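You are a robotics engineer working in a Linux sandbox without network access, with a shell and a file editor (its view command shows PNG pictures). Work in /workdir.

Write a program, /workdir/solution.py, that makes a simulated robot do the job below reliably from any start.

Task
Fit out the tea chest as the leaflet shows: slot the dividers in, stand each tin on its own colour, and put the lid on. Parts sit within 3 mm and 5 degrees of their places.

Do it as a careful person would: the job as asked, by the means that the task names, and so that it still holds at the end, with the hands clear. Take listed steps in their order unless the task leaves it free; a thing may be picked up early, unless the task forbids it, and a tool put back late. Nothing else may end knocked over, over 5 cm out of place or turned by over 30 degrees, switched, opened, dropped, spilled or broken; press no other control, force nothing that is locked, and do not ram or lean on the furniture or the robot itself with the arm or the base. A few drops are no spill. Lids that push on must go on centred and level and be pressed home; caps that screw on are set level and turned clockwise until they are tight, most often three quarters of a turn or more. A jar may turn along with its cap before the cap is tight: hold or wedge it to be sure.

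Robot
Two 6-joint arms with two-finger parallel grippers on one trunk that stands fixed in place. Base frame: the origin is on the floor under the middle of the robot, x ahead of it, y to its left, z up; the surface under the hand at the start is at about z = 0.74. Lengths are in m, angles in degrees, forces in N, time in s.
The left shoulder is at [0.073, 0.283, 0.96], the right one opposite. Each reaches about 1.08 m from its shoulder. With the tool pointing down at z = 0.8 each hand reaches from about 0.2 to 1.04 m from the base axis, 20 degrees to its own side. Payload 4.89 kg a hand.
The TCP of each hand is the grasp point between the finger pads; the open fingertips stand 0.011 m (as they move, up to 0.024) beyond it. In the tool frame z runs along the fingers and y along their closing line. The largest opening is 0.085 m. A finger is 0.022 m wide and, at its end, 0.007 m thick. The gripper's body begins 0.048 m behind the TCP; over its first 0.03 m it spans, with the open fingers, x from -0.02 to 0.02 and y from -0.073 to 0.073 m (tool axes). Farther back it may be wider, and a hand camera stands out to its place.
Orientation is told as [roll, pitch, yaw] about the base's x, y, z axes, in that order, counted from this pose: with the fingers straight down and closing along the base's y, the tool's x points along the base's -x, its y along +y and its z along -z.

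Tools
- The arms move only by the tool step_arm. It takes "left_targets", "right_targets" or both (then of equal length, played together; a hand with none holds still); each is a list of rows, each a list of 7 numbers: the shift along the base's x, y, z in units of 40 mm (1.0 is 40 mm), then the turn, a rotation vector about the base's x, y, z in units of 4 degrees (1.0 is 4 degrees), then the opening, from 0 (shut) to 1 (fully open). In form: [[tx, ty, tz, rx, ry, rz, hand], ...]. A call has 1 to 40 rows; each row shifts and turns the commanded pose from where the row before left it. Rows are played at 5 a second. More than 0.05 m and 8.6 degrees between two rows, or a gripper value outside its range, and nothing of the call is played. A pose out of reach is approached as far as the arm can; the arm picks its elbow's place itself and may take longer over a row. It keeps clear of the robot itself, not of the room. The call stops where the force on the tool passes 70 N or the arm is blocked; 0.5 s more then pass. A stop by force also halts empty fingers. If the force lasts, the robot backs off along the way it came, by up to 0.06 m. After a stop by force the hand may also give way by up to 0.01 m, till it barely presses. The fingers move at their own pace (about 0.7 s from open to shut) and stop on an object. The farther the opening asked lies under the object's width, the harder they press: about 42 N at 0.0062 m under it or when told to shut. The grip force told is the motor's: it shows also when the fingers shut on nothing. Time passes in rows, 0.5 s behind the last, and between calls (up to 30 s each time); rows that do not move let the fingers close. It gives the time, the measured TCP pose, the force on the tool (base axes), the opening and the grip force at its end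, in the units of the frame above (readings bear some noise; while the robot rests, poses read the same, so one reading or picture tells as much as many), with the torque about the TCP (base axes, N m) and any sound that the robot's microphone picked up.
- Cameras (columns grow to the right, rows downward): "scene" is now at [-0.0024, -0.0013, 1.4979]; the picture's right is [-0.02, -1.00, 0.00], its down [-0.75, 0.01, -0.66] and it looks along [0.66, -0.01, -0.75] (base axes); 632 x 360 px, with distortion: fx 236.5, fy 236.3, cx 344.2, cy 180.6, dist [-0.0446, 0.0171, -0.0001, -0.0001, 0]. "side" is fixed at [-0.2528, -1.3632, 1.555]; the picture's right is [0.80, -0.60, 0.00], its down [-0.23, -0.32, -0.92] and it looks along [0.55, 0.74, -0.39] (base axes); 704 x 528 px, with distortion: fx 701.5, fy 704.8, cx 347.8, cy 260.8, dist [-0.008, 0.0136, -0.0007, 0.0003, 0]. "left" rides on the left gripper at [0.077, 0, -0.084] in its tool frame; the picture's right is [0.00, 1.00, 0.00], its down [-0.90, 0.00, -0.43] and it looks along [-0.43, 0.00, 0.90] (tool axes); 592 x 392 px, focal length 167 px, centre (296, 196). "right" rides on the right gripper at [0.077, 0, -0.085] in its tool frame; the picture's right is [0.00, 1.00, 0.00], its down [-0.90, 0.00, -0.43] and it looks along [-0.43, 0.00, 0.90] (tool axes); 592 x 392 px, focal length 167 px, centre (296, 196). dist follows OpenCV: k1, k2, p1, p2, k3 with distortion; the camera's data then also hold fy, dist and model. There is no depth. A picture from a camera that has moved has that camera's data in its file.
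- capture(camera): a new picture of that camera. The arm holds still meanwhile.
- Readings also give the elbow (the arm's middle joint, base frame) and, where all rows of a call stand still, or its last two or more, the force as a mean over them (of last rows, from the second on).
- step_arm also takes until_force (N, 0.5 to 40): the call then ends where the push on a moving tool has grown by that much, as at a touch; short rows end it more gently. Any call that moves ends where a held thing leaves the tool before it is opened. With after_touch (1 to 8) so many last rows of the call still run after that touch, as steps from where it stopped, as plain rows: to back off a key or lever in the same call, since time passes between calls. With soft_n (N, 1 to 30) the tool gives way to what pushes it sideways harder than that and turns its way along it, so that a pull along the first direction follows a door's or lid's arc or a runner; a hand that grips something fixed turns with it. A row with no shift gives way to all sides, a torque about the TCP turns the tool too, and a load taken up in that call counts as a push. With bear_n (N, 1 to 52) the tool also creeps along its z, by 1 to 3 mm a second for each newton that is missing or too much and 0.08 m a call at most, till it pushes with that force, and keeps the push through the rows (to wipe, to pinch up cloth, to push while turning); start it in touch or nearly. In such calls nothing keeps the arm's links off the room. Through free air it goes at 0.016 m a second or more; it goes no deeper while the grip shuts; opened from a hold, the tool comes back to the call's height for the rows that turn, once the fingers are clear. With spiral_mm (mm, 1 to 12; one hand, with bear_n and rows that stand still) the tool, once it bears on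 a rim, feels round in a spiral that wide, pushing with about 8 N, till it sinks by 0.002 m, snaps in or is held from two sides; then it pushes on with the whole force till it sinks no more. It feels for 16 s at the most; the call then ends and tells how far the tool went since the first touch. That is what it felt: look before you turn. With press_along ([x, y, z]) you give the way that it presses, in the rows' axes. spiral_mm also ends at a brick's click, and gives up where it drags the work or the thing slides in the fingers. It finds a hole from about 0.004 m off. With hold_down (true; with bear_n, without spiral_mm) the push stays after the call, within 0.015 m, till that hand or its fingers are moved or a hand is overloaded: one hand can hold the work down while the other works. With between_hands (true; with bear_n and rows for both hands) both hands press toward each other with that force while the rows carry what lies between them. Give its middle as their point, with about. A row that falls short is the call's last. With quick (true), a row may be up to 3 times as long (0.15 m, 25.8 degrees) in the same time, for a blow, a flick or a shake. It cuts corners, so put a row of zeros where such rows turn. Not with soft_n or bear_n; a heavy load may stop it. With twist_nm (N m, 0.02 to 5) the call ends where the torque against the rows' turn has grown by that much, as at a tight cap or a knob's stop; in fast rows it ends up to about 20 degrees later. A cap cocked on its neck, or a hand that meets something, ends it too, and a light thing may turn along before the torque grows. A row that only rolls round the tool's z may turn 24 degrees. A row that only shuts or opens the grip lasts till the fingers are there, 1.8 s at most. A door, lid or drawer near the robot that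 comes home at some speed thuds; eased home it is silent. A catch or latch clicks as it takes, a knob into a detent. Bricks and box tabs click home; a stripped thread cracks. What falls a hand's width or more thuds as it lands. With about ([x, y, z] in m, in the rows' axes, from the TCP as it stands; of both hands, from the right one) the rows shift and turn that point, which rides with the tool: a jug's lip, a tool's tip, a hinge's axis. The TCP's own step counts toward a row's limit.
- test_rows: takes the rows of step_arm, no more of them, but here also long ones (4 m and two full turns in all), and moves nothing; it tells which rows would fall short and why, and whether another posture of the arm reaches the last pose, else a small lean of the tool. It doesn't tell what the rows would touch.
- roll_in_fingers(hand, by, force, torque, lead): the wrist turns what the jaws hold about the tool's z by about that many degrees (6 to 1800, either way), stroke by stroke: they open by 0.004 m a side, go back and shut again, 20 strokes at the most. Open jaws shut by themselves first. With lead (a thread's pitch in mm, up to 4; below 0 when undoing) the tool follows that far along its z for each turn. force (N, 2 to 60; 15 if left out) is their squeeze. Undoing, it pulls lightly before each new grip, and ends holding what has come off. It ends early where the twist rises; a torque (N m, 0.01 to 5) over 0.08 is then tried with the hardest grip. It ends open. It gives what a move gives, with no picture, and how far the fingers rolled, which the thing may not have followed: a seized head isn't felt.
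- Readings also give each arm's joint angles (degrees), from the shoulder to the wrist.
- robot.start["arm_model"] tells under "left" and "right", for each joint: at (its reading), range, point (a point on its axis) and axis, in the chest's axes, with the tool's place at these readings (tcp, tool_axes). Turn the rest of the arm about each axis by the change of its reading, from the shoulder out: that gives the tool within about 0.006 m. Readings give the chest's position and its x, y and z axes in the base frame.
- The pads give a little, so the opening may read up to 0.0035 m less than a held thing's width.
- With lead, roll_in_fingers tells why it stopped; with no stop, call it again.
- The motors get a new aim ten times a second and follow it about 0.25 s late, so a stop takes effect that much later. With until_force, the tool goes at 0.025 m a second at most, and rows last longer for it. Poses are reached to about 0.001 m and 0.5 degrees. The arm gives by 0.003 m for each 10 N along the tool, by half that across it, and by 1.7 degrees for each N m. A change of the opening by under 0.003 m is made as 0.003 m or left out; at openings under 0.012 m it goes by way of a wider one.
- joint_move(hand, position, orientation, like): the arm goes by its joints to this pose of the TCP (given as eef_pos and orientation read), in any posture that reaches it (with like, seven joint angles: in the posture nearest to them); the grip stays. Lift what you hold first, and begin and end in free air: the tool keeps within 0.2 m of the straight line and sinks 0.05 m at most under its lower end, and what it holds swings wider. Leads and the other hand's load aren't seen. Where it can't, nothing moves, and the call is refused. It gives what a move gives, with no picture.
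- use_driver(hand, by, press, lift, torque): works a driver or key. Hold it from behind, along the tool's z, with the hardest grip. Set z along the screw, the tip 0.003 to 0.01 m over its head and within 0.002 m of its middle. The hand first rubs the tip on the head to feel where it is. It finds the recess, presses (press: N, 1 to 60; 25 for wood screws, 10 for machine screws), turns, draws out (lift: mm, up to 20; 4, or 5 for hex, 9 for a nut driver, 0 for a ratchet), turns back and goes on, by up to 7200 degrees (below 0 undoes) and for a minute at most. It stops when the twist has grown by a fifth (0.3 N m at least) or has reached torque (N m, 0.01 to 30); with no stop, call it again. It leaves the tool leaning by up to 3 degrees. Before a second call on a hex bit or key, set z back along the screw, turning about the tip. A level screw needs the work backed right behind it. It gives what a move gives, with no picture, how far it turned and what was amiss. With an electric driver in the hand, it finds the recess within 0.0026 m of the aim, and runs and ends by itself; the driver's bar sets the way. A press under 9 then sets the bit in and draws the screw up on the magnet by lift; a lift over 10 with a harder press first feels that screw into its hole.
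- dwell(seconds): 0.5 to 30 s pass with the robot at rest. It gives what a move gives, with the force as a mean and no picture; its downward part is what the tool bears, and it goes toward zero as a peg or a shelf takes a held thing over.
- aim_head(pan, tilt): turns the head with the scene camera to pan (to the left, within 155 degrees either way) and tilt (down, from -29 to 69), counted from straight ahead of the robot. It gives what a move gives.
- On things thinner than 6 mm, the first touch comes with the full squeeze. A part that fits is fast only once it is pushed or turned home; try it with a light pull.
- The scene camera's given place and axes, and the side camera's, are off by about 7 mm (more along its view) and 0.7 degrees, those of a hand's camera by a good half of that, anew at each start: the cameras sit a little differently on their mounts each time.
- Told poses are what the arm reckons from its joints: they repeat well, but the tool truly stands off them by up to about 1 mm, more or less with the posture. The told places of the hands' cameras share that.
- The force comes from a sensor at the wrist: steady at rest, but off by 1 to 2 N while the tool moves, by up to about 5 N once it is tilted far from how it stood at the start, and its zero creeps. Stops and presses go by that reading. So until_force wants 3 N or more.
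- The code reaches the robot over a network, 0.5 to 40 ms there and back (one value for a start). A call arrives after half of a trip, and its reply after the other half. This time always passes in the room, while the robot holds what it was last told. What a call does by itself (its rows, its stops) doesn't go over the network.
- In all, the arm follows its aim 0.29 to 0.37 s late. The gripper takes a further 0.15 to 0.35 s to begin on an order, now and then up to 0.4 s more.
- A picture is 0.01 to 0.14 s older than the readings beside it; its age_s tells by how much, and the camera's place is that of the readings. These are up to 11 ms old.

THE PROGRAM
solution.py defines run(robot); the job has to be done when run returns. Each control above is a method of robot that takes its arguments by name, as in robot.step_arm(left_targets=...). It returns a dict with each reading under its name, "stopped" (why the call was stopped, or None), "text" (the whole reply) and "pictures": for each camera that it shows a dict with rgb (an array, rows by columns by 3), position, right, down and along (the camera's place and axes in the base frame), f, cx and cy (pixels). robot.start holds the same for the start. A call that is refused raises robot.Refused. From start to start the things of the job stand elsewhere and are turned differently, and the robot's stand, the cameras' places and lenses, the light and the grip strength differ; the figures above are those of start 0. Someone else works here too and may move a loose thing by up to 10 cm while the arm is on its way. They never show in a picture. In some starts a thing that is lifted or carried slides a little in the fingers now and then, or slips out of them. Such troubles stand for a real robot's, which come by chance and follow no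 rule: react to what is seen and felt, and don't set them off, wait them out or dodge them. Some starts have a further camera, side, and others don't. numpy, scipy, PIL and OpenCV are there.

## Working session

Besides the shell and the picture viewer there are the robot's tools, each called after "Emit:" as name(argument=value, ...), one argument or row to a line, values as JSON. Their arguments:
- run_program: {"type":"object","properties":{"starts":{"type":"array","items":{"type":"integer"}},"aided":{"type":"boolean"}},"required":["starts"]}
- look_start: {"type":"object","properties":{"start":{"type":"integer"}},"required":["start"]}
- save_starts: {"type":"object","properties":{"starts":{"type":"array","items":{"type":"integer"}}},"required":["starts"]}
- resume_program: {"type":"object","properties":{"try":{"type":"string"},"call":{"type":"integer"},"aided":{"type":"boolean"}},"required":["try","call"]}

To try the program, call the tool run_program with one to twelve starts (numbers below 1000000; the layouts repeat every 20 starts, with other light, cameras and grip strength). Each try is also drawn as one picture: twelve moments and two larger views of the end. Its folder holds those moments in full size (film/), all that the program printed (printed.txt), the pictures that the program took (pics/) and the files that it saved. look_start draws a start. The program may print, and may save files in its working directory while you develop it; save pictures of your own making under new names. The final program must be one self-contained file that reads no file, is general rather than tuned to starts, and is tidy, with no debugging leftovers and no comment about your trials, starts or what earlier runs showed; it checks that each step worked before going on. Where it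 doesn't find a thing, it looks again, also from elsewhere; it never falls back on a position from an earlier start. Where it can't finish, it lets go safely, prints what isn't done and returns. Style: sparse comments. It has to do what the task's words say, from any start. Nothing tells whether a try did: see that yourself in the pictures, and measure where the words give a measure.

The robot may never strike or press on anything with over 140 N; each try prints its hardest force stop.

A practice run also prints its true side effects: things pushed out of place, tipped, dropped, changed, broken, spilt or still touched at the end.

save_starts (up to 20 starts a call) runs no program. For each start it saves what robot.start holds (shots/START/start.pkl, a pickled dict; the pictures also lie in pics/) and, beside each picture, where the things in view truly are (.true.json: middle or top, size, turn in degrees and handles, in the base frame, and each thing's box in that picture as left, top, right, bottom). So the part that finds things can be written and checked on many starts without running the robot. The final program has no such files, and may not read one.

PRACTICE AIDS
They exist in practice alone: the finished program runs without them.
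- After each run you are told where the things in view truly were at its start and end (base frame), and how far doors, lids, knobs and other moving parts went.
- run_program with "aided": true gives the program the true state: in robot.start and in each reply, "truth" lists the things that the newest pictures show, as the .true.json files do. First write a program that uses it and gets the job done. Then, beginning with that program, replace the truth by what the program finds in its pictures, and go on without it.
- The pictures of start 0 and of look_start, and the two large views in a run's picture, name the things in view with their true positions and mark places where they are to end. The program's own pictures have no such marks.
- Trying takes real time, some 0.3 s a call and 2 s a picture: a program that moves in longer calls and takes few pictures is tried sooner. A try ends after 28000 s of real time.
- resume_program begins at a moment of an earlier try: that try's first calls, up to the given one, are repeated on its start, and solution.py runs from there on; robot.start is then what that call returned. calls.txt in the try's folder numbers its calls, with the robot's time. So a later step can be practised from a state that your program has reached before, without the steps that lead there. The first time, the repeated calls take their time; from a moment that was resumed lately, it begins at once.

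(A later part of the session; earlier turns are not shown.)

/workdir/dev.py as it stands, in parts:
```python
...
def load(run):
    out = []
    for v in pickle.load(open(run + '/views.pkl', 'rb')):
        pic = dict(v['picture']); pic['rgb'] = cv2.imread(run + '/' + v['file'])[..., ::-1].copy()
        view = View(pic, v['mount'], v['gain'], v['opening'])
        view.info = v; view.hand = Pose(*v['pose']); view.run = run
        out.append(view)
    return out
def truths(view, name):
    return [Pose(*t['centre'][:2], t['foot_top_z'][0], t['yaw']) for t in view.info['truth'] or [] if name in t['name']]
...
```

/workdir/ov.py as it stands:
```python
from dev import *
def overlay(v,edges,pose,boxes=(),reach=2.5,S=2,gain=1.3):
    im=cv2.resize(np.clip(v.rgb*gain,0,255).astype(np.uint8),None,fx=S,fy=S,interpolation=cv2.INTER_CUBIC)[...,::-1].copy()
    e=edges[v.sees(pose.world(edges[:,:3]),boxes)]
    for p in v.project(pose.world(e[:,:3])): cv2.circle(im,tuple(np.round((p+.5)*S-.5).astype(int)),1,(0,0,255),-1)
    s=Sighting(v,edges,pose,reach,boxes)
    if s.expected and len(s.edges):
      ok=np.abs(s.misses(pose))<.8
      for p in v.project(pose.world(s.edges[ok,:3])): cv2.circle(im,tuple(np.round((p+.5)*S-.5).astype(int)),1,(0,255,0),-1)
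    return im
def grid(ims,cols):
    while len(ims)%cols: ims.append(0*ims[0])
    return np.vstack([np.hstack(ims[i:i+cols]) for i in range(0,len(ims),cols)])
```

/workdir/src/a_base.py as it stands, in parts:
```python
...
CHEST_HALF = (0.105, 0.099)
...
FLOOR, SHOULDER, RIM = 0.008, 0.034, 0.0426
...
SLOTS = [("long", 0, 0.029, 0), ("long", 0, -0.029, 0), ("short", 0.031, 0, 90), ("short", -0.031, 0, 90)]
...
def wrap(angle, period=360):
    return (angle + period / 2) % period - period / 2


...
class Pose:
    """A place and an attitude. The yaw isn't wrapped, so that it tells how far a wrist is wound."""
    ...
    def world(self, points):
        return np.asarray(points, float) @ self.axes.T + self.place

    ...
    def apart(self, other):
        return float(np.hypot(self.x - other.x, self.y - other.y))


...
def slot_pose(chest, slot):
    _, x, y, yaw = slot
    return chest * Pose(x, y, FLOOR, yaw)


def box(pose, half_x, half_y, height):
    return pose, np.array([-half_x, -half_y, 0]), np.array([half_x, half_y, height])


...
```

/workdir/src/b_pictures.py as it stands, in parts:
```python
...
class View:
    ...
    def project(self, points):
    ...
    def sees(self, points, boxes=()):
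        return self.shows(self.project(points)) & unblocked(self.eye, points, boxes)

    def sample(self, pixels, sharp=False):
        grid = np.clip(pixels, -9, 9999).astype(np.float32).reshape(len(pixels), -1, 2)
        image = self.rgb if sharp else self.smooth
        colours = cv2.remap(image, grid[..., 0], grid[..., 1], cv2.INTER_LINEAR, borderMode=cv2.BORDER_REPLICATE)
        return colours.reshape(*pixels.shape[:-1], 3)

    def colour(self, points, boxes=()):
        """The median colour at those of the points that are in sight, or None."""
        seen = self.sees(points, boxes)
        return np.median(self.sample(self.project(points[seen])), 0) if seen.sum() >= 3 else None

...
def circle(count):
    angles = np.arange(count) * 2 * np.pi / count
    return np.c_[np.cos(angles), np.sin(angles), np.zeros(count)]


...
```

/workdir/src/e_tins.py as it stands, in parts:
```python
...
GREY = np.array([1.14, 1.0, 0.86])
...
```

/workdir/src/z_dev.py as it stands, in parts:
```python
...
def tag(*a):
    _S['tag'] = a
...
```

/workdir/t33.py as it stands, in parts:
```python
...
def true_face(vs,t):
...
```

Emit:
run_program(
  starts=[8,9,10,11,12,13,14,15,16,17,18,19],
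  aided=true,
)

```text
start 8: the program ran to its end; ended at 70 s after 37 calls; force stops 0; side effects: none; picture: runs/024_start8/film.png
truly, at the start (base frame, m): tea chest middle [0.645, 0.034, 0.761], turned -96.0 degrees; long divider middle [0.574, -0.125, 0.76], turned 0.0 degrees; short divider middle [0.574, -0.181, 0.76], turned 0.0 degrees; long divider middle [0.574, -0.153, 0.76], turned 0.0 degrees; short divider middle [0.574, -0.209, 0.76], turned 0.0 degrees; rooibos tin middle [0.679, 0.226, 0.772], turned -72.0 degrees; ginger tin middle [0.575, 0.386, 0.772], turned -104.0 degrees; camomile tin middle [0.743, 0.339, 0.772], turned -53.0 degrees; mint tin middle [0.604, 0.233, 0.772], turned -70.0 degrees; sencha tin middle [0.757, 0.262, 0.772], turned -104.0 degrees; assam tin middle [0.651, 0.401, 0.772], turned -53.0 degrees; berry tin middle [0.568, 0.31, 0.772], turned 30.0 degrees; rose tin middle [0.728, 0.416, 0.772], turned -70.0 degrees; oolong tin middle [0.666, 0.324, 0.772], turned -104.0 degrees; glazed lid middle [0.575, -0.33, 0.776], turned -90.0 degrees; black tray middle [0.575, -0.27, 0.747], turned -90.0 degrees
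truly, at the end (base frame, m): tea chest middle [0.645, 0.034, 0.761], turned -96.0 degrees; long divider middle [0.565, -0.11, 0.756], turned -7.0 degrees; short divider middle [0.574, -0.181, 0.76], turned 0.0 degrees; long divider middle [0.574, -0.153, 0.76], turned 0.0 degrees; short divider middle [0.574, -0.209, 0.76], turned 0.0 degrees; rooibos tin middle [0.679, 0.226, 0.772], turned -72.0 degrees; ginger tin middle [0.575, 0.386, 0.772], turned -104.0 degrees; camomile tin middle [0.743, 0.339, 0.772], turned -53.0 degrees; mint tin middle [0.604, 0.233, 0.772], turned -70.0 degrees; sencha tin middle [0.757, 0.262, 0.772], turned -104.0 degrees; assam tin middle [0.651, 0.401, 0.772], turned -53.0 degrees; berry tin middle [0.568, 0.31, 0.772], turned 30.0 degrees; rose tin middle [0.728, 0.416, 0.772], turned -70.0 degrees; oolong tin middle [0.666, 0.324, 0.772], turned -104.0 degrees; glazed lid middle [0.575, -0.33, 0.776], turned -90.0 degrees; black tray middle [0.575, -0.27, 0.747], turned -90.0 degrees
END calls 37 cpu 15

start 9: the program ran to its end; ended at 198 s after 102 calls; force stops 0; side effects: none; picture: runs/024_start9/film.png
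truly, at the start (base frame, m): tea chest middle [0.655, 0.007, 0.761], turned -96.0 degrees; long divider middle [0.634, -0.168, 0.76], turned 0.0 degrees; short divider middle [0.633, -0.224, 0.76], turned 0.0 degrees; long divider middle [0.634, -0.196, 0.76], turned 0.0 degrees; short divider middle [0.633, -0.252, 0.76], turned 0.0 degrees; rooibos tin middle [0.688, 0.206, 0.772], turned -94.0 degrees; ginger tin middle [0.599, 0.356, 0.772], turned -111.0 degrees; camomile tin middle [0.778, 0.287, 0.772], turned -121.0 degrees; mint tin middle [0.59, 0.187, 0.772], turned -44.0 degrees; sencha tin middle [0.766, 0.212, 0.772], turned -111.0 degrees; assam tin middle [0.677, 0.362, 0.772], turned -60.0 degrees; berry tin middle [0.604, 0.278, 0.772], turned -94.0 degrees; rose tin middle [0.754, 0.367, 0.772], turned -77.0 degrees; oolong tin middle [0.682, 0.284, 0.772], turned -111.0 degrees; glazed lid middle [0.632, -0.373, 0.776], turned -90.0 degrees; cream tray middle [0.682, 0.284, 0.747], turned -86.0 degrees
truly, at the end (base frame, m): tea chest middle [0.655, 0.006, 0.761], turned -96.0 degrees; long divider middle [0.683, 0.003, 0.764], turned 84.0 degrees; short divider middle [0.642, -0.119, 0.742], turned -3.0 degrees; long divider middle [0.626, 0.009, 0.764], turned 84.0 degrees; short divider middle [0.633, -0.252, 0.76], turned 0.0 degrees; rooibos tin middle [0.688, 0.206, 0.772], turned -94.0 degrees; ginger tin middle [0.599, 0.356, 0.772], turned -111.0 degrees; camomile tin middle [0.778, 0.287, 0.772], turned -121.0 degrees; mint tin middle [0.59, 0.187, 0.772], turned -44.0 degrees; sencha tin middle [0.766, 0.212, 0.772], turned -111.0 degrees; assam tin middle [0.677, 0.362, 0.772], turned -60.0 degrees; berry tin middle [0.604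, 0.278, 0.772], turned -94.0 degrees; rose tin middle [0.754, 0.367, 0.772], turned -77.0 degrees; oolong tin middle [0.682, 0.284, 0.772], turned -111.0 degrees; glazed lid middle [0.632, -0.373, 0.776], turned -90.0 degrees; black tray middle [0.633, -0.313, 0.747], turned -90.0 degrees
END calls 102 cpu 32

start 10: the program ran to its end; ended at 162 s after 81 calls; force stops 0; side effects: none; picture: runs/024_start10/film.png
truly, at the start (base frame, m): tea chest middle [0.653, 0.104, 0.761], turned -93.0 degrees; long divider middle [0.712, -0.076, 0.76], turned 2.0 degrees; short divider middle [0.713, -0.132, 0.76], turned 2.0 degrees; long divider middle [0.713, -0.104, 0.76], turned 2.0 degrees; short divider middle [0.714, -0.16, 0.76], turned 2.0 degrees; rooibos tin middle [0.673, 0.284, 0.772], turned 157.0 degrees; ginger tin middle [0.572, 0.45, 0.772], turned -109.0 degrees; camomile tin middle [0.735, 0.388, 0.772], turned -58.0 degrees; mint tin middle [0.587, 0.295, 0.772], turned -75.0 degrees; sencha tin middle [0.743, 0.31, 0.772], turned -109.0 degrees; assam tin middle [0.65, 0.458, 0.772], turned -58.0 degrees; berry tin middle [0.58, 0.373, 0.772], turned -92.0 degrees; rose tin middle [0.728, 0.465, 0.772], turned -75.0 degrees; oolong tin middle [0.658, 0.38, 0.772], turned -109.0 degrees; glazed lid middle [0.717, -0.281, 0.776], turned -88.0 degrees; cream tray middle [0.658, 0.38, 0.747], turned -84.0 degrees
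truly, at the end (base frame, m): tea chest middle [0.653, 0.104, 0.761], turned -93.0 degrees; long divider middle [0.682, 0.103, 0.764], turned 87.0 degrees; short divider middle [0.659, -0.033, 0.742], turned 2.0 degrees; long divider middle [0.624, 0.106, 0.764], turned 87.0 degrees; short divider middle [0.714, -0.16, 0.76], turned 2.0 degrees; rooibos tin middle [0.673, 0.284, 0.772], turned 157.0 degrees; ginger tin middle [0.572, 0.45, 0.772], turned -109.0 degrees; camomile tin middle [0.735, 0.388, 0.772], turned -58.0 degrees; mint tin middle [0.587, 0.295, 0.772], turned -75.0 degrees; sencha tin middle [0.743, 0.31, 0.772], turned -109.0 degrees; assam tin middle [0.65, 0.458, 0.772], turned -58.0 degrees; berry tin middle [0.58, 0.373, 0.772], turned -92.0 degrees; rose tin middle [0.728, 0.465, 0.772], turned -75.0 degrees; oolong tin middle [0.658, 0.38, 0.772], turned -109.0 degrees; glazed lid middle [0.717, -0.281, 0.776], turned -88.0 degrees; black tray middle [0.716, -0.221, 0.747], turned -88.0 degrees
END calls 81 cpu 27

start 11: the program ran to its end; ended at 373 s after 184 calls; force stops 0; side effects: none; picture: runs/024_start11/film.png
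truly, at the start (base frame, m): tea chest middle [0.517, 0.108, 0.761], turned -102.0 degrees; long divider middle [0.639, -0.092, 0.76], turned -7.0 degrees; short divider middle [0.632, -0.148, 0.76], turned -7.0 degrees; long divider middle [0.636, -0.12, 0.76], turned -7.0 degrees; short divider middle [0.629, -0.175, 0.76], turned -7.0 degrees; rooibos tin middle [0.603, 0.302, 0.772], turned -100.0 degrees; ginger tin middle [0.528, 0.469, 0.772], turned -116.0 degrees; camomile tin middle [0.698, 0.388, 0.772], turned 18.0 degrees; mint tin middle [0.504, 0.305, 0.772], turned -31.0 degrees; sencha tin middle [0.67, 0.294, 0.772], turned -168.0 degrees; assam tin middle [0.606, 0.467, 0.772], turned -65.0 degrees; berry tin middle [0.526, 0.391, 0.772], turned -99.0 degrees; rose tin middle [0.684, 0.465, 0.772], turned -82.0 degrees; oolong tin middle [0.604, 0.389, 0.772], turned -116.0 degrees; glazed lid middle [0.614, -0.295, 0.776], turned -97.0 degrees; cream tray middle [0.604, 0.389, 0.747], turned -91.0 degrees
truly, at the end (base frame, m): tea chest middle [0.517, 0.106, 0.761], turned -102.0 degrees; long divider middle [0.546, 0.101, 0.764], turned 78.0 degrees; short divider middle [0.516, -0.009, 0.756], turned -10.0 degrees; long divider middle [0.489, 0.112, 0.764], turned 78.0 degrees; short divider middle [0.629, -0.175, 0.76], turned -7.0 degrees; rooibos tin middle [0.603, 0.302, 0.772], turned -100.0 degrees; ginger tin middle [0.528, 0.469, 0.772], turned -116.0 degrees; camomile tin middle [0.698, 0.388, 0.772], turned 18.0 degrees; mint tin middle [0.504, 0.305, 0.772], turned -31.0 degrees; sencha tin middle [0.67, 0.294, 0.772], turned -168.0 degrees; assam tin middle [0.606, 0.467, 0.772], turned -65.0 degrees; berry tin middle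 [0.526, 0.391, 0.772], turned -99.0 degrees; rose tin middle [0.684, 0.465, 0.772], turned -82.0 degrees; oolong tin middle [0.604, 0.389, 0.772], turned -116.0 degrees; glazed lid middle [0.614, -0.295, 0.776], turned -97.0 degrees; cream tray middle [0.604, 0.389, 0.747], turned -91.0 degrees
Stopped: the fingers met something beside the short divider. Not in place: a short divider, a short divider, the camomile tin, the ginger tin, the rooibos tin, the assam tin, the sencha tin, the mint tin, the oolong tin, the rose tin, the berry tin, the lid.
END calls 184 cpu 85

start 12: the program ran to its end; ended at 166 s after 84 calls; force stops 0; side effects: none; picture: runs/024_start12/film.png
truly, at the start (base frame, m): tea chest middle [0.57, 0.011, 0.761], turned -92.0 degrees; long divider middle [0.647, -0.172, 0.76], turned 3.0 degrees; short divider middle [0.65, -0.228, 0.76], turned 3.0 degrees; long divider middle [0.649, -0.2, 0.76], turned 3.0 degrees; short divider middle [0.651, -0.256, 0.76], turned 3.0 degrees; rooibos tin middle [0.631, 0.189, 0.772], turned -99.0 degrees; ginger tin middle [0.557, 0.347, 0.772], turned -116.0 degrees; camomile tin middle [0.711, 0.266, 0.772], turned -65.0 degrees; mint tin middle [0.553, 0.191, 0.772], turned -82.0 degrees; sencha tin middle [0.705, 0.167, 0.772], turned -46.0 degrees; assam tin middle [0.635, 0.345, 0.772], turned -65.0 degrees; berry tin middle [0.555, 0.269, 0.772], turned -99.0 degrees; rose tin middle [0.713, 0.344, 0.772], turned -82.0 degrees; oolong tin middle [0.633, 0.267, 0.772], turned -116.0 degrees; glazed lid middle [0.657, -0.377, 0.776], turned -87.0 degrees; cream tray middle [0.633, 0.267, 0.747], turned -91.0 degrees
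truly, at the end (base frame, m): tea chest middle [0.57, 0.011, 0.761], turned -92.0 degrees; long divider middle [0.599, 0.011, 0.764], turned 88.0 degrees; short divider middle [0.606, -0.134, 0.749], turned 3.0 degrees; long divider middle [0.542, 0.013, 0.764], turned 88.0 degrees; short divider middle [0.651, -0.256, 0.76], turned 3.0 degrees; rooibos tin middle [0.631, 0.189, 0.772], turned -99.0 degrees; ginger tin middle [0.557, 0.347, 0.772], turned -116.0 degrees; camomile tin middle [0.711, 0.266, 0.772], turned -65.0 degrees; mint tin middle [0.553, 0.191, 0.772], turned -82.0 degrees; sencha tin middle [0.705, 0.167, 0.772], turned -46.0 degrees; assam tin middle [0.635, 0.345, 0.772], turned -65.0 degrees; berry tin middle [0.555, 0.269, 0.772], turned -99.0 degrees; rose tin middle [0.713, 0.344, 0.772], turned -82.0 degrees; oolong tin middle [0.633, 0.267, 0.772], turned -116.0 degrees; glazed lid middle [0.657, -0.377, 0.776], turned -87.0 degrees; black tray middle [0.654, -0.317, 0.747], turned -87.0 degrees
END calls 84 cpu 24

start 13: the program ran to its end; ended at 72 s after 38 calls; force stops 0; side effects: none; picture: runs/024_start13/film.png
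truly, at the start (base frame, m): tea chest middle [0.612, -0.02, 0.761], turned -99.0 degrees; long divider middle [0.643, -0.207, 0.76], turned -12.0 degrees; short divider middle [0.632, -0.262, 0.76], turned -12.0 degrees; long divider middle [0.638, -0.235, 0.76], turned -12.0 degrees; short divider middle [0.626, -0.29, 0.76], turned -12.0 degrees; rooibos tin middle [0.628, 0.19, 0.772], turned -93.0 degrees; ginger tin middle [0.536, 0.338, 0.772], turned -110.0 degrees; camomile tin middle [0.699, 0.275, 0.772], turned -59.0 degrees; mint tin middle [0.551, 0.183, 0.772], turned -76.0 degrees; sencha tin middle [0.457, 0.155, 0.768], turned 73.0 degrees; assam tin middle [0.614, 0.345, 0.772], turned -59.0 degrees; berry tin middle [0.543, 0.26, 0.772], turned -93.0 degrees; rose tin middle [0.691, 0.353, 0.772], turned -76.0 degrees; oolong tin middle [0.621, 0.268, 0.772], turned -110.0 degrees; glazed lid middle [0.601, -0.408, 0.776], turned -102.0 degrees; black tray middle [0.614, -0.349, 0.747], turned -102.0 degrees
truly, at the end (base frame, m): tea chest middle [0.612, -0.02, 0.761], turned -99.0 degrees; long divider middle [0.665, -0.11, 0.785], turned 47.0 degrees; short divider middle [0.632, -0.262, 0.76], turned -12.0 degrees; long divider middle [0.638, -0.235, 0.76], turned -12.0 degrees; short divider middle [0.626, -0.29, 0.76], turned -12.0 degrees; rooibos tin middle [0.628, 0.19, 0.772], turned -93.0 degrees; ginger tin middle [0.536, 0.338, 0.772], turned -110.0 degrees; camomile tin middle [0.699, 0.275, 0.772], turned -59.0 degrees; mint tin middle [0.551, 0.183, 0.772], turned -76.0 degrees; sencha tin middle [0.457, 0.155, 0.768], turned 73.0 degrees; assam tin middle [0.614, 0.345, 0.772], turned -59.0 degrees; berry tin middle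 [0.543, 0.26, 0.772], turned -93.0 degrees; rose tin middle [0.691, 0.353, 0.772], turned -76.0 degrees; oolong tin middle [0.621, 0.268, 0.772], turned -110.0 degrees; glazed lid middle [0.601, -0.408, 0.776], turned -102.0 degrees; leaflet middle [0.891, -0.036, 0.873], turned -90.0 degrees
END calls 38 cpu 13

start 14: the program ran to its end; ended at 218 s after 111 calls; force stops 0; side effects: none; picture: runs/024_start14/film.png
truly, at the start (base frame, m): tea chest middle [0.649, 0.062, 0.761], turned -83.0 degrees; long divider middle [0.678, -0.124, 0.76], turned -3.0 degrees; short divider middle [0.674, -0.18, 0.76], turned -3.0 degrees; long divider middle [0.676, -0.152, 0.76], turned -3.0 degrees; short divider middle [0.673, -0.208, 0.76], turned -3.0 degrees; rooibos tin middle [0.63, 0.281, 0.772], turned -99.0 degrees; ginger tin middle [0.555, 0.438, 0.772], turned -116.0 degrees; camomile tin middle [0.709, 0.358, 0.772], turned -65.0 degrees; mint tin middle [0.549, 0.261, 0.772], turned 121.0 degrees; sencha tin middle [0.714, 0.27, 0.772], turned -102.0 degrees; assam tin middle [0.633, 0.437, 0.772], turned -65.0 degrees; berry tin middle [0.553, 0.36, 0.772], turned -99.0 degrees; rose tin middle [0.711, 0.436, 0.772], turned -82.0 degrees; oolong tin middle [0.631, 0.359, 0.772], turned -116.0 degrees; glazed lid middle [0.666, -0.328, 0.776], turned -93.0 degrees; black tray middle [0.669, -0.268, 0.747], turned -93.0 degrees
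truly, at the end (base frame, m): tea chest middle [0.649, 0.063, 0.761], turned -82.0 degrees; long divider middle [0.678, 0.066, 0.764], turned -83.0 degrees; short divider middle [0.654, 0.031, 0.764], turned 8.0 degrees; long divider middle [0.621, 0.059, 0.764], turned -82.0 degrees; short divider middle [0.672, -0.153, 0.756], turned -7.0 degrees; rooibos tin middle [0.63, 0.281, 0.772], turned -99.0 degrees; ginger tin middle [0.555, 0.438, 0.772], turned -116.0 degrees; camomile tin middle [0.709, 0.358, 0.772], turned -65.0 degrees; mint tin middle [0.549, 0.261, 0.772], turned 121.0 degrees; sencha tin middle [0.714, 0.27, 0.772], turned -102.0 degrees; assam tin middle [0.633, 0.437, 0.772], turned -65.0 degrees; berry tin middle [0.553, 0.36, 0.772], turned -99.0 degrees; rose tin middle [0.711, 0.436, 0.772], turned -82.0 degrees; oolong tin middle [0.631, 0.359, 0.772], turned -116.0 degrees; glazed lid middle [0.665, -0.332, 0.776], turned -93.0 degrees; black tray middle [0.669, -0.268, 0.747], turned -93.0 degrees
END calls 111 cpu 30

start 15: the program ran to its end; ended at 254 s after 130 calls; force stops 0; side effects: none; picture: runs/024_start15/film.png
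truly, at the start (base frame, m): tea chest middle [0.664, -0.003, 0.761], turned -91.0 degrees; long divider middle [0.693, -0.207, 0.76], turned -21.0 degrees; short divider middle [0.673, -0.259, 0.76], turned -21.0 degrees; long divider middle [0.683, -0.233, 0.76], turned -21.0 degrees; short divider middle [0.663, -0.285, 0.76], turned -21.0 degrees; rooibos tin middle [0.506, 0.148, 0.768], turned 124.0 degrees; ginger tin middle [0.568, 0.343, 0.772], turned -112.0 degrees; camomile tin middle [0.748, 0.283, 0.772], turned 84.0 degrees; mint tin middle [0.577, 0.187, 0.772], turned -78.0 degrees; sencha tin middle [0.733, 0.197, 0.772], turned -112.0 degrees; assam tin middle [0.646, 0.348, 0.772], turned -61.0 degrees; berry tin middle [0.619, 0.268, 0.772], turned -157.0 degrees; rose tin middle [0.723, 0.352, 0.772], turned -78.0 degrees; oolong tin middle [0.645, 0.193, 0.772], turned 11.0 degrees; glazed lid middle [0.62, -0.398, 0.776], turned -111.0 degrees; cream tray middle [0.65, 0.27, 0.747], turned -87.0 degrees
truly, at the end (base frame, m): tea chest middle [0.664, -0.003, 0.761], turned -91.0 degrees; long divider middle [0.694, -0.004, 0.764], turned 89.0 degrees; short divider middle [0.667, -0.267, 0.756], turned -20.0 degrees; long divider middle [0.636, -0.003, 0.764], turned 89.0 degrees; short divider middle [0.663, -0.287, 0.76], turned -21.0 degrees; rooibos tin middle [0.506, 0.148, 0.768], turned 124.0 degrees; ginger tin middle [0.568, 0.343, 0.772], turned -112.0 degrees; camomile tin middle [0.748, 0.283, 0.772], turned 84.0 degrees; mint tin middle [0.577, 0.187, 0.772], turned -78.0 degrees; sencha tin middle [0.733, 0.197, 0.772], turned -112.0 degrees; assam tin middle [0.646, 0.348, 0.772], turned -61.0 degrees; berry tin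 middle [0.619, 0.268, 0.772], turned -157.0 degrees; rose tin middle [0.723, 0.352, 0.772], turned -78.0 degrees; oolong tin middle [0.645, 0.193, 0.772], turned 11.0 degrees; glazed lid middle [0.62, -0.398, 0.776], turned -111.0 degrees; black tray middle [0.641, -0.342, 0.747], turned -111.0 degrees
END calls 130 cpu 53

start 16: the program ran to its end; ended at 152 s after 80 calls; force stops 0; side effects: none; picture: runs/024_start16/film.png
truly, at the start (base frame, m): tea chest middle [0.557, -0.012, 0.761], turned -89.0 degrees; long divider middle [0.59, -0.177, 0.76], turned -6.0 degrees; short divider middle [0.584, -0.233, 0.76], turned -6.0 degrees; long divider middle [0.587, -0.205, 0.76], turned -6.0 degrees; short divider middle [0.581, -0.26, 0.76], turned -6.0 degrees; rooibos tin middle [0.59, 0.225, 0.772], turned -95.0 degrees; ginger tin middle [0.504, 0.377, 0.772], turned -112.0 degrees; camomile tin middle [0.664, 0.307, 0.772], turned -61.0 degrees; mint tin middle [0.512, 0.221, 0.772], turned -78.0 degrees; sencha tin middle [0.668, 0.229, 0.772], turned -112.0 degrees; assam tin middle [0.582, 0.381, 0.772], turned -61.0 degrees; berry tin middle [0.508, 0.299, 0.772], turned -95.0 degrees; rose tin middle [0.66, 0.385, 0.772], turned -78.0 degrees; oolong tin middle [0.586, 0.303, 0.772], turned -112.0 degrees; glazed lid middle [0.568, -0.381, 0.776], turned -96.0 degrees; cream tray middle [0.586, 0.303, 0.747], turned -87.0 degrees
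truly, at the end (base frame, m): tea chest middle [0.557, -0.012, 0.761], turned -89.0 degrees; long divider middle [0.586, -0.012, 0.764], turned -89.0 degrees; short divider middle [0.584, -0.233, 0.76], turned -6.0 degrees; long divider middle [0.632, -0.078, 0.785], turned -54.0 degrees; short divider middle [0.581, -0.26, 0.76], turned -6.0 degrees; rooibos tin middle [0.59, 0.225, 0.772], turned -95.0 degrees; ginger tin middle [0.504, 0.377, 0.772], turned -112.0 degrees; camomile tin middle [0.664, 0.307, 0.772], turned -61.0 degrees; mint tin middle [0.512, 0.221, 0.772], turned -78.0 degrees; sencha tin middle [0.668, 0.229, 0.772], turned -112.0 degrees; assam tin middle [0.582, 0.381, 0.772], turned -61.0 degrees; berry tin middle [0.508, 0.299, 0.772], turned -95.0 degrees; rose tin middle [0.66, 0.385, 0.772], turned -78.0 degrees; oolong tin middle [0.586, 0.303, 0.772], turned -112.0 degrees; glazed lid middle [0.568, -0.381, 0.776], turned -96.0 degrees; leaflet middle [0.831, -0.025, 0.873], turned -89.0 degrees
END calls 80 cpu 22

start 17: the program ran to its end; ended at 256 s after 132 calls; force stops 0; side effects: none; picture: runs/024_start17/film.png
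truly, at the start (base frame, m): tea chest middle [0.624, 0.007, 0.761], turned -96.0 degrees; long divider middle [0.682, -0.176, 0.76], turned -4.0 degrees; short divider middle [0.679, -0.232, 0.76], turned -4.0 degrees; long divider middle [0.68, -0.204, 0.76], turned -4.0 degrees; short divider middle [0.677, -0.26, 0.76], turned -4.0 degrees; rooibos tin middle [0.656, 0.227, 0.772], turned -3.0 degrees; ginger tin middle [0.6, 0.383, 0.772], turned -122.0 degrees; camomile tin middle [0.752, 0.295, 0.772], turned 111.0 degrees; mint tin middle [0.581, 0.228, 0.772], turned -88.0 degrees; sencha tin middle [0.736, 0.209, 0.772], turned -122.0 degrees; assam tin middle [0.677, 0.373, 0.772], turned -71.0 degrees; berry tin middle [0.59, 0.306, 0.772], turned -105.0 degrees; rose tin middle [0.755, 0.364, 0.772], turned -88.0 degrees; oolong tin middle [0.668, 0.296, 0.772], turned -122.0 degrees; glazed lid middle [0.668, -0.38, 0.776], turned -94.0 degrees; black tray middle [0.672, -0.32, 0.747], turned -94.0 degrees
truly, at the end (base frame, m): tea chest middle [0.623, 0.006, 0.761], turned -96.0 degrees; long divider middle [0.652, 0.004, 0.764], turned 84.0 degrees; short divider middle [0.621, -0.025, 0.764], turned -6.0 degrees; long divider middle [0.594, 0.009, 0.764], turned 84.0 degrees; short divider middle [0.66, -0.203, 0.756], turned -12.0 degrees; rooibos tin middle [0.656, 0.227, 0.772], turned -3.0 degrees; ginger tin middle [0.6, 0.383, 0.772], turned -122.0 degrees; camomile tin middle [0.752, 0.295, 0.772], turned 111.0 degrees; mint tin middle [0.581, 0.228, 0.772], turned -88.0 degrees; sencha tin middle [0.736, 0.209, 0.772], turned -122.0 degrees; assam tin middle [0.677, 0.373, 0.772], turned -71.0 degrees; berry tin middle [0.59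, 0.306, 0.772], turned -105.0 degrees; rose tin middle [0.755, 0.364, 0.772], turned -88.0 degrees; oolong tin middle [0.668, 0.296, 0.772], turned -122.0 degrees; glazed lid middle [0.668, -0.384, 0.776], turned -94.0 degrees; black tray middle [0.672, -0.32, 0.747], turned -94.0 degrees
END calls 132 cpu 35

start 18: the program ran to its end; ended at 181 s after 90 calls; force stops 0; side effects: none; picture: runs/024_start18/film.png
truly, at the start (base frame, m): tea chest middle [0.617, -0.014, 0.761], turned -92.0 degrees; long divider middle [0.654, -0.176, 0.76], turned -1.0 degrees; short divider middle [0.653, -0.232, 0.76], turned -1.0 degrees; long divider middle [0.654, -0.204, 0.76], turned -1.0 degrees; short divider middle [0.653, -0.26, 0.76], turned -1.0 degrees; rooibos tin middle [0.647, 0.253, 0.772], turned -94.0 degrees; ginger tin middle [0.586, 0.34, 0.772], turned -120.0 degrees; camomile tin middle [0.647, 0.184, 0.772], turned 16.0 degrees; mint tin middle [0.574, 0.163, 0.772], turned 60.0 degrees; sencha tin middle [0.728, 0.171, 0.772], turned -120.0 degrees; assam tin middle [0.664, 0.333, 0.772], turned -69.0 degrees; berry tin middle [0.584, 0.239, 0.772], turned 6.0 degrees; rose tin middle [0.742, 0.326, 0.772], turned -86.0 degrees; oolong tin middle [0.502, 0.252, 0.768], turned 66.0 degrees; glazed lid middle [0.651, -0.381, 0.776], turned -91.0 degrees; cream tray middle [0.657, 0.256, 0.747], turned -95.0 degrees
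truly, at the end (base frame, m): tea chest middle [0.617, -0.014, 0.761], turned -92.0 degrees; long divider middle [0.646, -0.014, 0.764], turned 88.0 degrees; short divider middle [0.613, -0.134, 0.749], turned -1.0 degrees; long divider middle [0.588, -0.012, 0.764], turned 88.0 degrees; short divider middle [0.653, -0.26, 0.76], turned -1.0 degrees; rooibos tin middle [0.647, 0.253, 0.772], turned -94.0 degrees; ginger tin middle [0.586, 0.34, 0.772], turned -120.0 degrees; camomile tin middle [0.647, 0.184, 0.772], turned 16.0 degrees; mint tin middle [0.574, 0.163, 0.772], turned 60.0 degrees; sencha tin middle [0.728, 0.171, 0.772], turned -120.0 degrees; assam tin middle [0.664, 0.333, 0.772], turned -69.0 degrees; berry tin middle [0.584, 0.239, 0.772], turned 6.0 degrees; rose tin middle [0.742, 0.326, 0.772], turned -86.0 degrees; oolong tin middle [0.502, 0.252, 0.768], turned 66.0 degrees; glazed lid middle [0.651, -0.381, 0.776], turned -91.0 degrees; black tray middle [0.652, -0.321, 0.747], turned -91.0 degrees
END calls 90 cpu 33

start 19: the program ran to its end; ended at 481 s after 254 calls; force stops 0; side effects: none; picture: runs/024_start19/film.png
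truly, at the start (base frame, m): tea chest middle [0.566, -0.002, 0.761], turned -87.0 degrees; long divider middle [0.576, -0.173, 0.76], turned -2.0 degrees; short divider middle [0.575, -0.229, 0.76], turned -2.0 degrees; long divider middle [0.576, -0.201, 0.76], turned -2.0 degrees; short divider middle [0.574, -0.257, 0.76], turned -2.0 degrees; rooibos tin middle [0.658, 0.178, 0.772], turned -99.0 degrees; ginger tin middle [0.584, 0.336, 0.772], turned -116.0 degrees; camomile tin middle [0.738, 0.254, 0.772], turned -65.0 degrees; mint tin middle [0.508, 0.298, 0.768], turned 167.0 degrees; sencha tin middle [0.756, 0.162, 0.772], turned 65.0 degrees; assam tin middle [0.662, 0.334, 0.772], turned -65.0 degrees; berry tin middle [0.582, 0.258, 0.772], turned -99.0 degrees; rose tin middle [0.74, 0.332, 0.772], turned -82.0 degrees; oolong tin middle [0.577, 0.19, 0.772], turned 141.0 degrees; glazed lid middle [0.57, -0.378, 0.776], turned -92.0 degrees; cream tray middle [0.66, 0.256, 0.747], turned -91.0 degrees
truly, at the end (base frame, m): tea chest middle [0.566, -0.002, 0.761], turned -87.0 degrees; long divider middle [0.595, -0.001, 0.764], turned -87.0 degrees; short divider middle [0.567, -0.033, 0.764], turned 3.0 degrees; long divider middle [0.537, -0.003, 0.764], turned -87.0 degrees; short divider middle [0.57, -0.174, 0.756], turned -6.0 degrees; rooibos tin middle [0.658, 0.178, 0.772], turned -99.0 degrees; ginger tin middle [0.584, 0.336, 0.772], turned -116.0 degrees; camomile tin middle [0.738, 0.254, 0.772], turned -65.0 degrees; mint tin middle [0.508, 0.298, 0.768], turned 167.0 degrees; sencha tin middle [0.756, 0.162, 0.772], turned 65.0 degrees; assam tin middle [0.662, 0.334, 0.772], turned -65.0 degrees; berry tin middle [0.582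, 0.258, 0.772], turned -99.0 degrees; rose tin middle [0.74, 0.332, 0.772], turned -82.0 degrees; oolong tin middle [0.577, 0.19, 0.772], turned 141.0 degrees; glazed lid middle [0.57, -0.381, 0.776], turned -92.0 degrees; black tray middle [0.572, -0.318, 0.747], turned -92.0 degrees
END calls 254 cpu 71
```

```bash
cd /workdir && for s in 8 9 10 11 12 13 14 15 16 17 18 19; do echo "== $s"; grep -E "NOTE (drop|outcome)|SETBACK" runs/024_start$s/log.txt | sed -E "s/.*drop planned.*\) /  t=/; s/.*NOTE outcome/    ->/" | tr '\n' ' ' | cut -c1-900; echo; done
cat > t32.py <<'E'
from dev import *
ims=[]
for s in range(8,20):
    vs=[v for v in load(f'runs/024_start{s}') if v.info['tag'][0]=='dropped'][-4:]
    if not vs: continue
    im=np.clip(vs[2].rgb[:260,100:492]*1.3,0,255).astype(np.uint8)[...,::-1].copy(); cv2.putText(im,str(s),(5,20),0,.6,(0,255,255),1); ims.append(im)
from ov import grid
cv2.imwrite('v/m.png',cv2.resize(grid(ims,4),None,fx=1.25,fy=1.25,interpolation=cv2.INTER_CUBIC))
E
python3 t32.py
```

```text
== 8
  t=11.8155     -> long [('long ', [0.565, -0.11, 0.756], -7.0, 90, [0.754, 0.758])] 

== 9
  t=9.9477     -> short [('short', [0.636, -0.194, 0.766], -2.0, 4, [0.744, 0.788])]   t=14.4396     -> short [('short', [0.642, -0.119, 0.742], -3.0, 90, [0.74, 0.744])] 

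== 10
  t=13.9383     -> short [('short', [0.659, -0.033, 0.742], 2.0, 90, [0.74, 0.744])] 

== 11
  t=13.5893     -> short [('short', [0.575, -0.079, 0.77], -9.0, 0, [0.754, 0.786])]   t=6.061     -> short [('short', [0.575, -0.079, 0.77], -9.0, 0, [0.754, 0.786])]   t=13.7355     -> short [('short', [0.516, -0.009, 0.756], -10.0, 0, [0.74, 0.772])] [136 265s] SETBACK the fingers met something beside the short divider [143 281s] SETBACK the fingers met something beside the short divider [151 299s] SETBACK the fingers met something beside the short divider [158 316s] SETBACK the fingers met something beside the short divider [165 332s] SETBACK the fingers met something beside the short divider [173 349s] SETBACK the fingers met something beside the short divider [181 367s] SETBACK the fingers met something beside the short divider 

== 12
  t=13.5969     -> short [('short', [0.606, -0.134, 0.749], 3.0, 118, [0.74, 0.759])] 

== 13
  t=14.9736     -> long [('long ', [0.665, -0.11, 0.785], 47.0, 90, [0.783, 0.787])] 

== 14
  t=10.0204     -> short [('short', [0.672, -0.153, 0.756], -7.0, 90, [0.754, 0.758])] 

== 15
  t=7.0419     -> short []   t=7.4812     -> short [('short', [0.667, -0.256, 0.766], -23.0, 7, [0.744, 0.789])] [99 200s] SETBACK the short divider isn't where it was seen [105 214s] SETBACK the short divider isn't where it was seen   t=8.1448     -> short [('short', [0.667, -0.267, 0.756], -20.0, 90, [0.754, 0.758]), ('short', [0.663, -0.287, 0.76], -21.0, 8, [0.744, 0.776])] 

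== 16
  t=9.3872     -> long [('long ', [0.589, -0.199, 0.77], -8.0, 0, [0.754, 0.786])]   t=16.2763     -> long [('long ', [0.632, -0.078, 0.785], -54.0, 89, [0.779, 0.79])] 

== 17
  t=9.8903     -> short [('short', [0.668, -0.235, 0.77], -4.0, 0, [0.754, 0.786])]   t=8.8524     -> short [('short', [0.66, -0.203, 0.756], -12.0, 90, [0.754, 0.758])] 

== 18
  t=11.8995     -> short []   t=12.5391     -> short [('short', [0.613, -0.134, 0.749], -1.0, 62, [0.74, 0.758])] 

== 19
  t=12.423     -> short [('short', [0.572, -0.18, 0.77], 0.0, 0, [0.754, 0.786])]   t=8.1256     -> short [('short', [0.573, -0.179, 0.77], 1.0, 0, [0.754, 0.786])]   t=6.2783     -> short [('short', [0.572, -0.178, 0.77], 2.0, 0, [0.754, 0.786])]   t=10.0322     -> short []   t=8.295     -> short []   t=13.2436     -> short [('short', [0.574, -0.186, 0.77], 2.0, 0, [0.754, 0.786])]   t=7.5847     -> short [('short', [0.574, -0.185, 0.77], 3.0, 0, [0.754, 0.786])]   t=10.1994     -> short [('short', [0.57, -0.174, 0.756], -6.0, 90, [0.754, 0.758])] 
```

View /workdir/v/m.png

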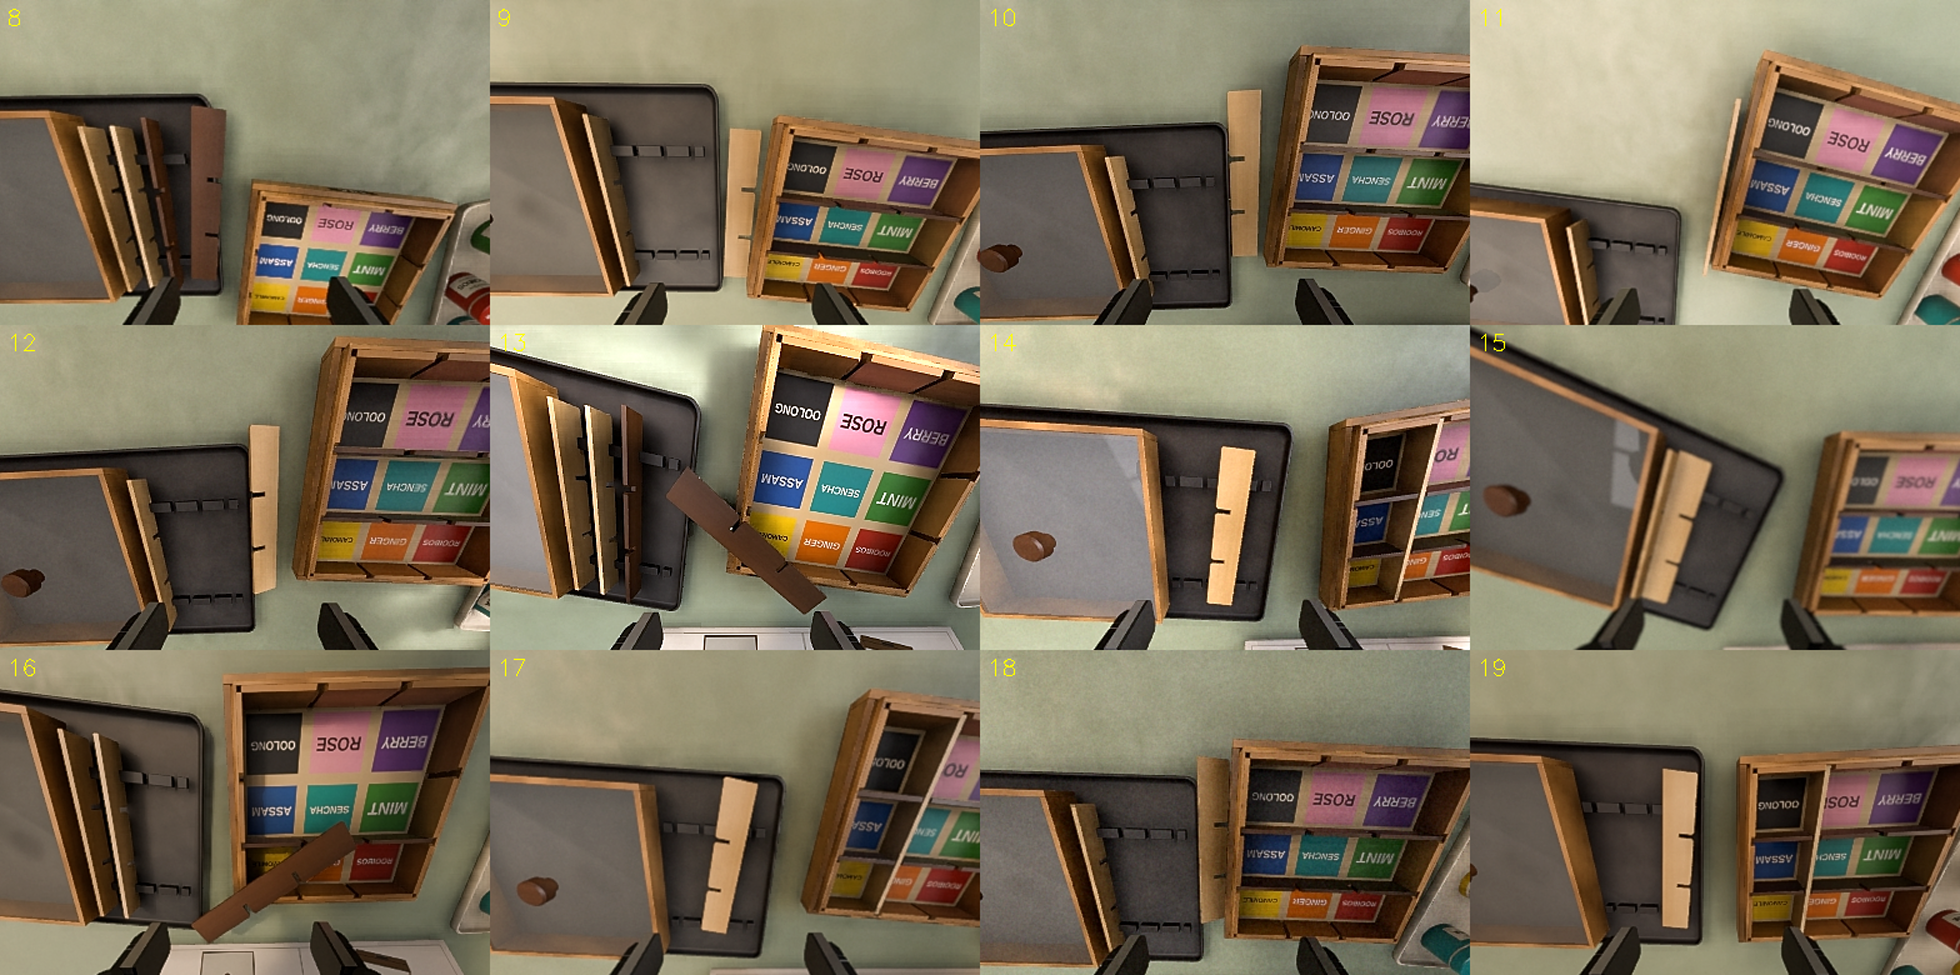

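```bash
cd /workdir && cat > t35.py <<'E'
from t33 import *
def cases():
    for run in sorted(glob.glob('runs/024_*'),key=lambda r:int(r.split('start')[1]))+sorted(glob.glob('runs/022_*')):
        allv=load(run); vs=[v for v in allv if v.info['tag'][0]=='dropped']
        n=4 if '024' in run else 5
        for i in range(0,len(vs),n):
            g=vs[i:i+n]; tag=g[0].info['tag']; kind=tag[1]
            T={}
            ts=max(([t for t in v.info['truth'] if 'divider' in t['name']] for v in g),key=len)
            t=max(ts,key=lambda t:t['tilt'])
            if n==4: near,chest,lid,slots,taken=Pose(*tag[2]),Pose(*tag[3]),Pose(*tag[4]),tag[5],Pose(*tag[6])
            else:
                f=[v for v in allv if v.info['tag'][0]=='find divider'][0]
                chest,lid=truths(f,'tea chest')[0],truths(f,'lid')[0]; near=Pose(*np.add(t['centre'],(.02,-.03,0)))
                slots=[s for s in SLOTS if any(slot_pose(chest,s).apart(Pose(*u['centre']))<.004 and u['tilt']<2 for u in ts)]
                taken=Pose(*[v for v in allv if v.info['tag'][0]=='divider pre'][-1].info['pose'])
            yield dict(run=run,views=g,kind=kind,t=t,ts=ts,near=near,chest=chest,lid=lid,slots=slots,taken=taken,true=true_face(g,t)[0] if t['tilt']>20 else None)
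if __name__=='__main__':
  C=list(cases())
  for c in C:
    if c['true'] is None or c['kind']!='short': continue
    pose=c['true']; print(c['run'],c['t']['centre'],c['t']['tilt'],pose)
    x,y=np.meshgrid(np.linspace(-.08,.08,30),(-.01,0,.01)); pts=pose.world(np.c_[x.ravel(),y.ravel(),0*x.ravel()+.002])
    for v in c['views']:
        ok=v.sees(pts,[box(c['chest'],*CHEST_HALF,RIM)]); 
        if ok.sum()<5: continue
        col=v.sample(v.project(pts[ok]))
        hsv=cv2.cvtColor(np.float32([col/GREY]),cv2.COLOR_RGB2HSV)[0]; hsv[:,0]=wrap(hsv[:,0])
        print('    ',ok.sum(),np.median(col,0).round(),*[np.percentile(hsv[:,k],(10,50,90)).round(2) for k in range(3)])
    v=c['views'][2]; col=v.colour(Pose(.42,c['near'].y,.74).world(circle(20)*.03)); print('   table',col.round(),cv2.cvtColor(np.float32([[col/GREY]]),cv2.COLOR_RGB2HSV)[0,0].round(2))
  pickle.dump([{**c,**{k:c[k] and c[k].values for k in('near','chest','lid','taken','true')},'views':[v.info['n'] for v in c['views']]} for c in C],open('v/cases.pkl','wb'))
E
python3 t35.py
```

```text
runs/024_start9 [0.642, -0.119, 0.742] 90 <643.1 -119.5 741.9 | -3.2 0.7 -0.2>
     90 [140. 109.  73.] [36.67 37.28 38.34] [0.26 0.31 0.37] [109.89 122.48 132.21]
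     81 [143. 113.  80.] [35.27 36.07 37.07] [0.17 0.26 0.33] [114.15 125.53 132.16]
     90 [153. 117.  77.] [35.92 36.6  37.29] [0.22 0.32 0.4 ] [120.46 133.93 145.2 ]
     90 [158. 122.  81.] [36.11 36.84 37.82] [0.23 0.31 0.4 ] [126.87 138.78 143.9 ]Traceback (most recent call last):
  File "/workdir/t35.py", line 30, in <module>
    v=c['views'][2]; col=v.colour(Pose(.42,c['near'].y,.74).world(circle(20)*.03)); print('   table',col.round(),cv2.cvtColor(np.float32([[col/GREY]]),cv2.COLOR_RGB2HSV)[0,0].round(2))
                                                                                                     ^^^^^^^^^
AttributeError: 'NoneType' object has no attribute 'round'
```

```bash
cd /workdir && sed -i "s/col=v.colour(Pose(.42,c\['near'\].y,.74).world(circle(20)\*.03))/col=np.median(v.rgb[10:40,250:340].reshape(-1,3),0)/" t35.py && python3 t35.py
```

```text
runs/024_start9 [0.642, -0.119, 0.742] 90 <643.1 -119.5 741.9 | -3.2 0.7 -0.2>
     90 [140. 109.  73.] [36.67 37.28 38.34] [0.26 0.31 0.37] [109.89 122.48 132.21]
     81 [143. 113.  80.] [35.27 36.07 37.07] [0.17 0.26 0.33] [114.15 125.53 132.16]
     90 [153. 117.  77.] [35.92 36.6  37.29] [0.22 0.32 0.4 ] [120.46 133.93 145.2 ]
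     90 [158. 122.  81.] [36.11 36.84 37.82] [0.23 0.31 0.4 ] [126.87 138.78 143.9 ]
   table [132. 126. 100.] [123.3    0.08 126.3 ]
runs/024_start10 [0.659, -0.033, 0.742] 90 <659.3 -32.6 741.9 | 2.2 0.4 -2.6>
     90 [116.  92.  64.] [34.15 35.64 37.27] [0.19 0.26 0.31] [ 94.46 102.05 124.22]
     90 [125.  97.  67.] [34.5  35.97 36.91] [0.25 0.29 0.33] [102.02 109.88 130.77]
     90 [119.  89.  57.] [36.2  37.14 38.14] [0.3  0.36 0.4 ] [ 97.22 104.15 121.13]
     90 [135. 104.  69.] [35.92 36.83 38.05] [0.31 0.33 0.37] [106.71 118.63 135.33]
   table [118. 118.  99.] [168.48   0.12 118.08]
runs/024_start12 [0.606, -0.134, 0.749] 118 <606.6 -134.2 749.2 | 2.6 0.0 -27.5>
     90 [129. 100.  68.] [36.26 37.5  38.44] [0.26 0.29 0.32] [100.59 112.98 122.53]
     90 [126.  98.  68.] [34.32 36.   37.46] [0.25 0.29 0.32] [100.52 110.92 119.85]
     90 [149. 115.  79.] [35.25 36.47 37.68] [0.25 0.3  0.33] [115.32 130.28 140.46]
     90 [135. 104.  71.] [35.55 36.72 38.11] [0.28 0.31 0.33] [110.45 118.81 127.35]
   table [119. 118.  95.] [147.41   0.11 117.6 ]
runs/024_start14 [0.672, -0.153, 0.756] 90 <672.2 -153.0 756.1 | -7.3 0.4 0.3>
     90 [149. 117.  82.] [33.84 35.96 37.34] [0.21 0.27 0.32] [122.59 131.06 144.6 ]
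     90 [166. 130.  88.] [35.74 36.96 38.1 ] [0.25 0.3  0.34] [139.5  145.96 150.18]
     90 [192. 149. 100.] [36.76 37.59 38.48] [0.25 0.3  0.37] [160.08 168.09 175.02]
     90 [167. 130.  90.] [35.32 36.76 38.22] [0.25 0.29 0.33] [142.57 146.74 153.43]
   table [147. 147. 121.] [159.49   0.12 146.95]
runs/024_start15 [0.667, -0.267, 0.756] 90 <666.1 -266.2 756.1 | -20.4 -0.7 -2.9>
     90 [144. 111.  74.] [36.55 37.59 38.23] [0.28 0.31 0.35] [110.94 126.45 141.7 ]
     90 [146. 115.  80.] [36.45 37.65 39.23] [0.22 0.26 0.3 ] [113.42 127.98 136.84]
     90 [155. 121.  83.] [36.2  37.56 38.97] [0.24 0.26 0.3 ] [114.8  136.34 141.25]
     90 [157. 124.  88.] [36.71 37.8  39.19] [0.2  0.26 0.32] [118.15 137.77 147.63]
   table [122. 120.  96.] [141.76   0.11 119.74]
runs/024_start17 [0.66, -0.203, 0.756] 90 <659.2 -202.6 756.0 | -11.5 -0.1 0.7>
     88 [146. 115.  82.] [33.56 35.64 36.69] [0.2  0.26 0.31] [118.77 127.75 137.88]
     90 [165. 128.  92.] [34.09 34.86 35.54] [0.21 0.26 0.31] [138.12 144.48 149.12]
     90 [156. 121.  84.] [34.58 35.33 36.08] [0.22 0.28 0.34] [131.13 137.08 142.49]
     90 [158. 123.  88.] [33.86 34.56 35.43] [0.22 0.26 0.3 ] [134.65 138.64 142.86]
   table [119. 115.  92.] [133.18   0.09 114.65]
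runs/024_start18 [0.613, -0.134, 0.749] 62 <613.4 -135.7 748.4 | -1.3 -0.3 -20.6>
     90 [88. 65. 39.] [34.65 36.85 38.71] [0.35 0.43 0.54] [51.48 77.48 96.52]
     60 [100.  75.  47.] [34.64 36.55 38.3 ] [0.35 0.39 0.44] [77.41 87.86 98.95]
     90 [91. 65. 36.] [34.77 36.68 38.35] [0.37 0.47 0.61] [ 54.09  80.08 101.15]
     90 [119.  85.  48.] [35.31 36.67 38.14] [0.36 0.46 0.55] [ 71.59 104.1  121.69]
   table [118. 117.  97.] [161.18   0.12 117.03]
runs/024_start19 [0.57, -0.174, 0.756] 90 <570.3 -174.3 755.5 | -5.8 -0.0 0.0>
     90 [146. 111.  76.] [35.64 36.13 37.01] [0.24 0.3  0.37] [120.1  127.96 134.03]
     90 [165. 130.  94.] [34.77 35.43 36.05] [0.22 0.24 0.28] [141.97 144.42 146.79]
     90 [156. 122.  86.] [35.38 35.95 36.4 ] [0.23 0.27 0.32] [133.48 136.64 138.97]
     90 [165. 131.  94.] [35.16 35.75 36.43] [0.22 0.24 0.29] [141.69 145.09 147.74]
   table [116. 112.  88.] [122.63   0.09 111.73]
```

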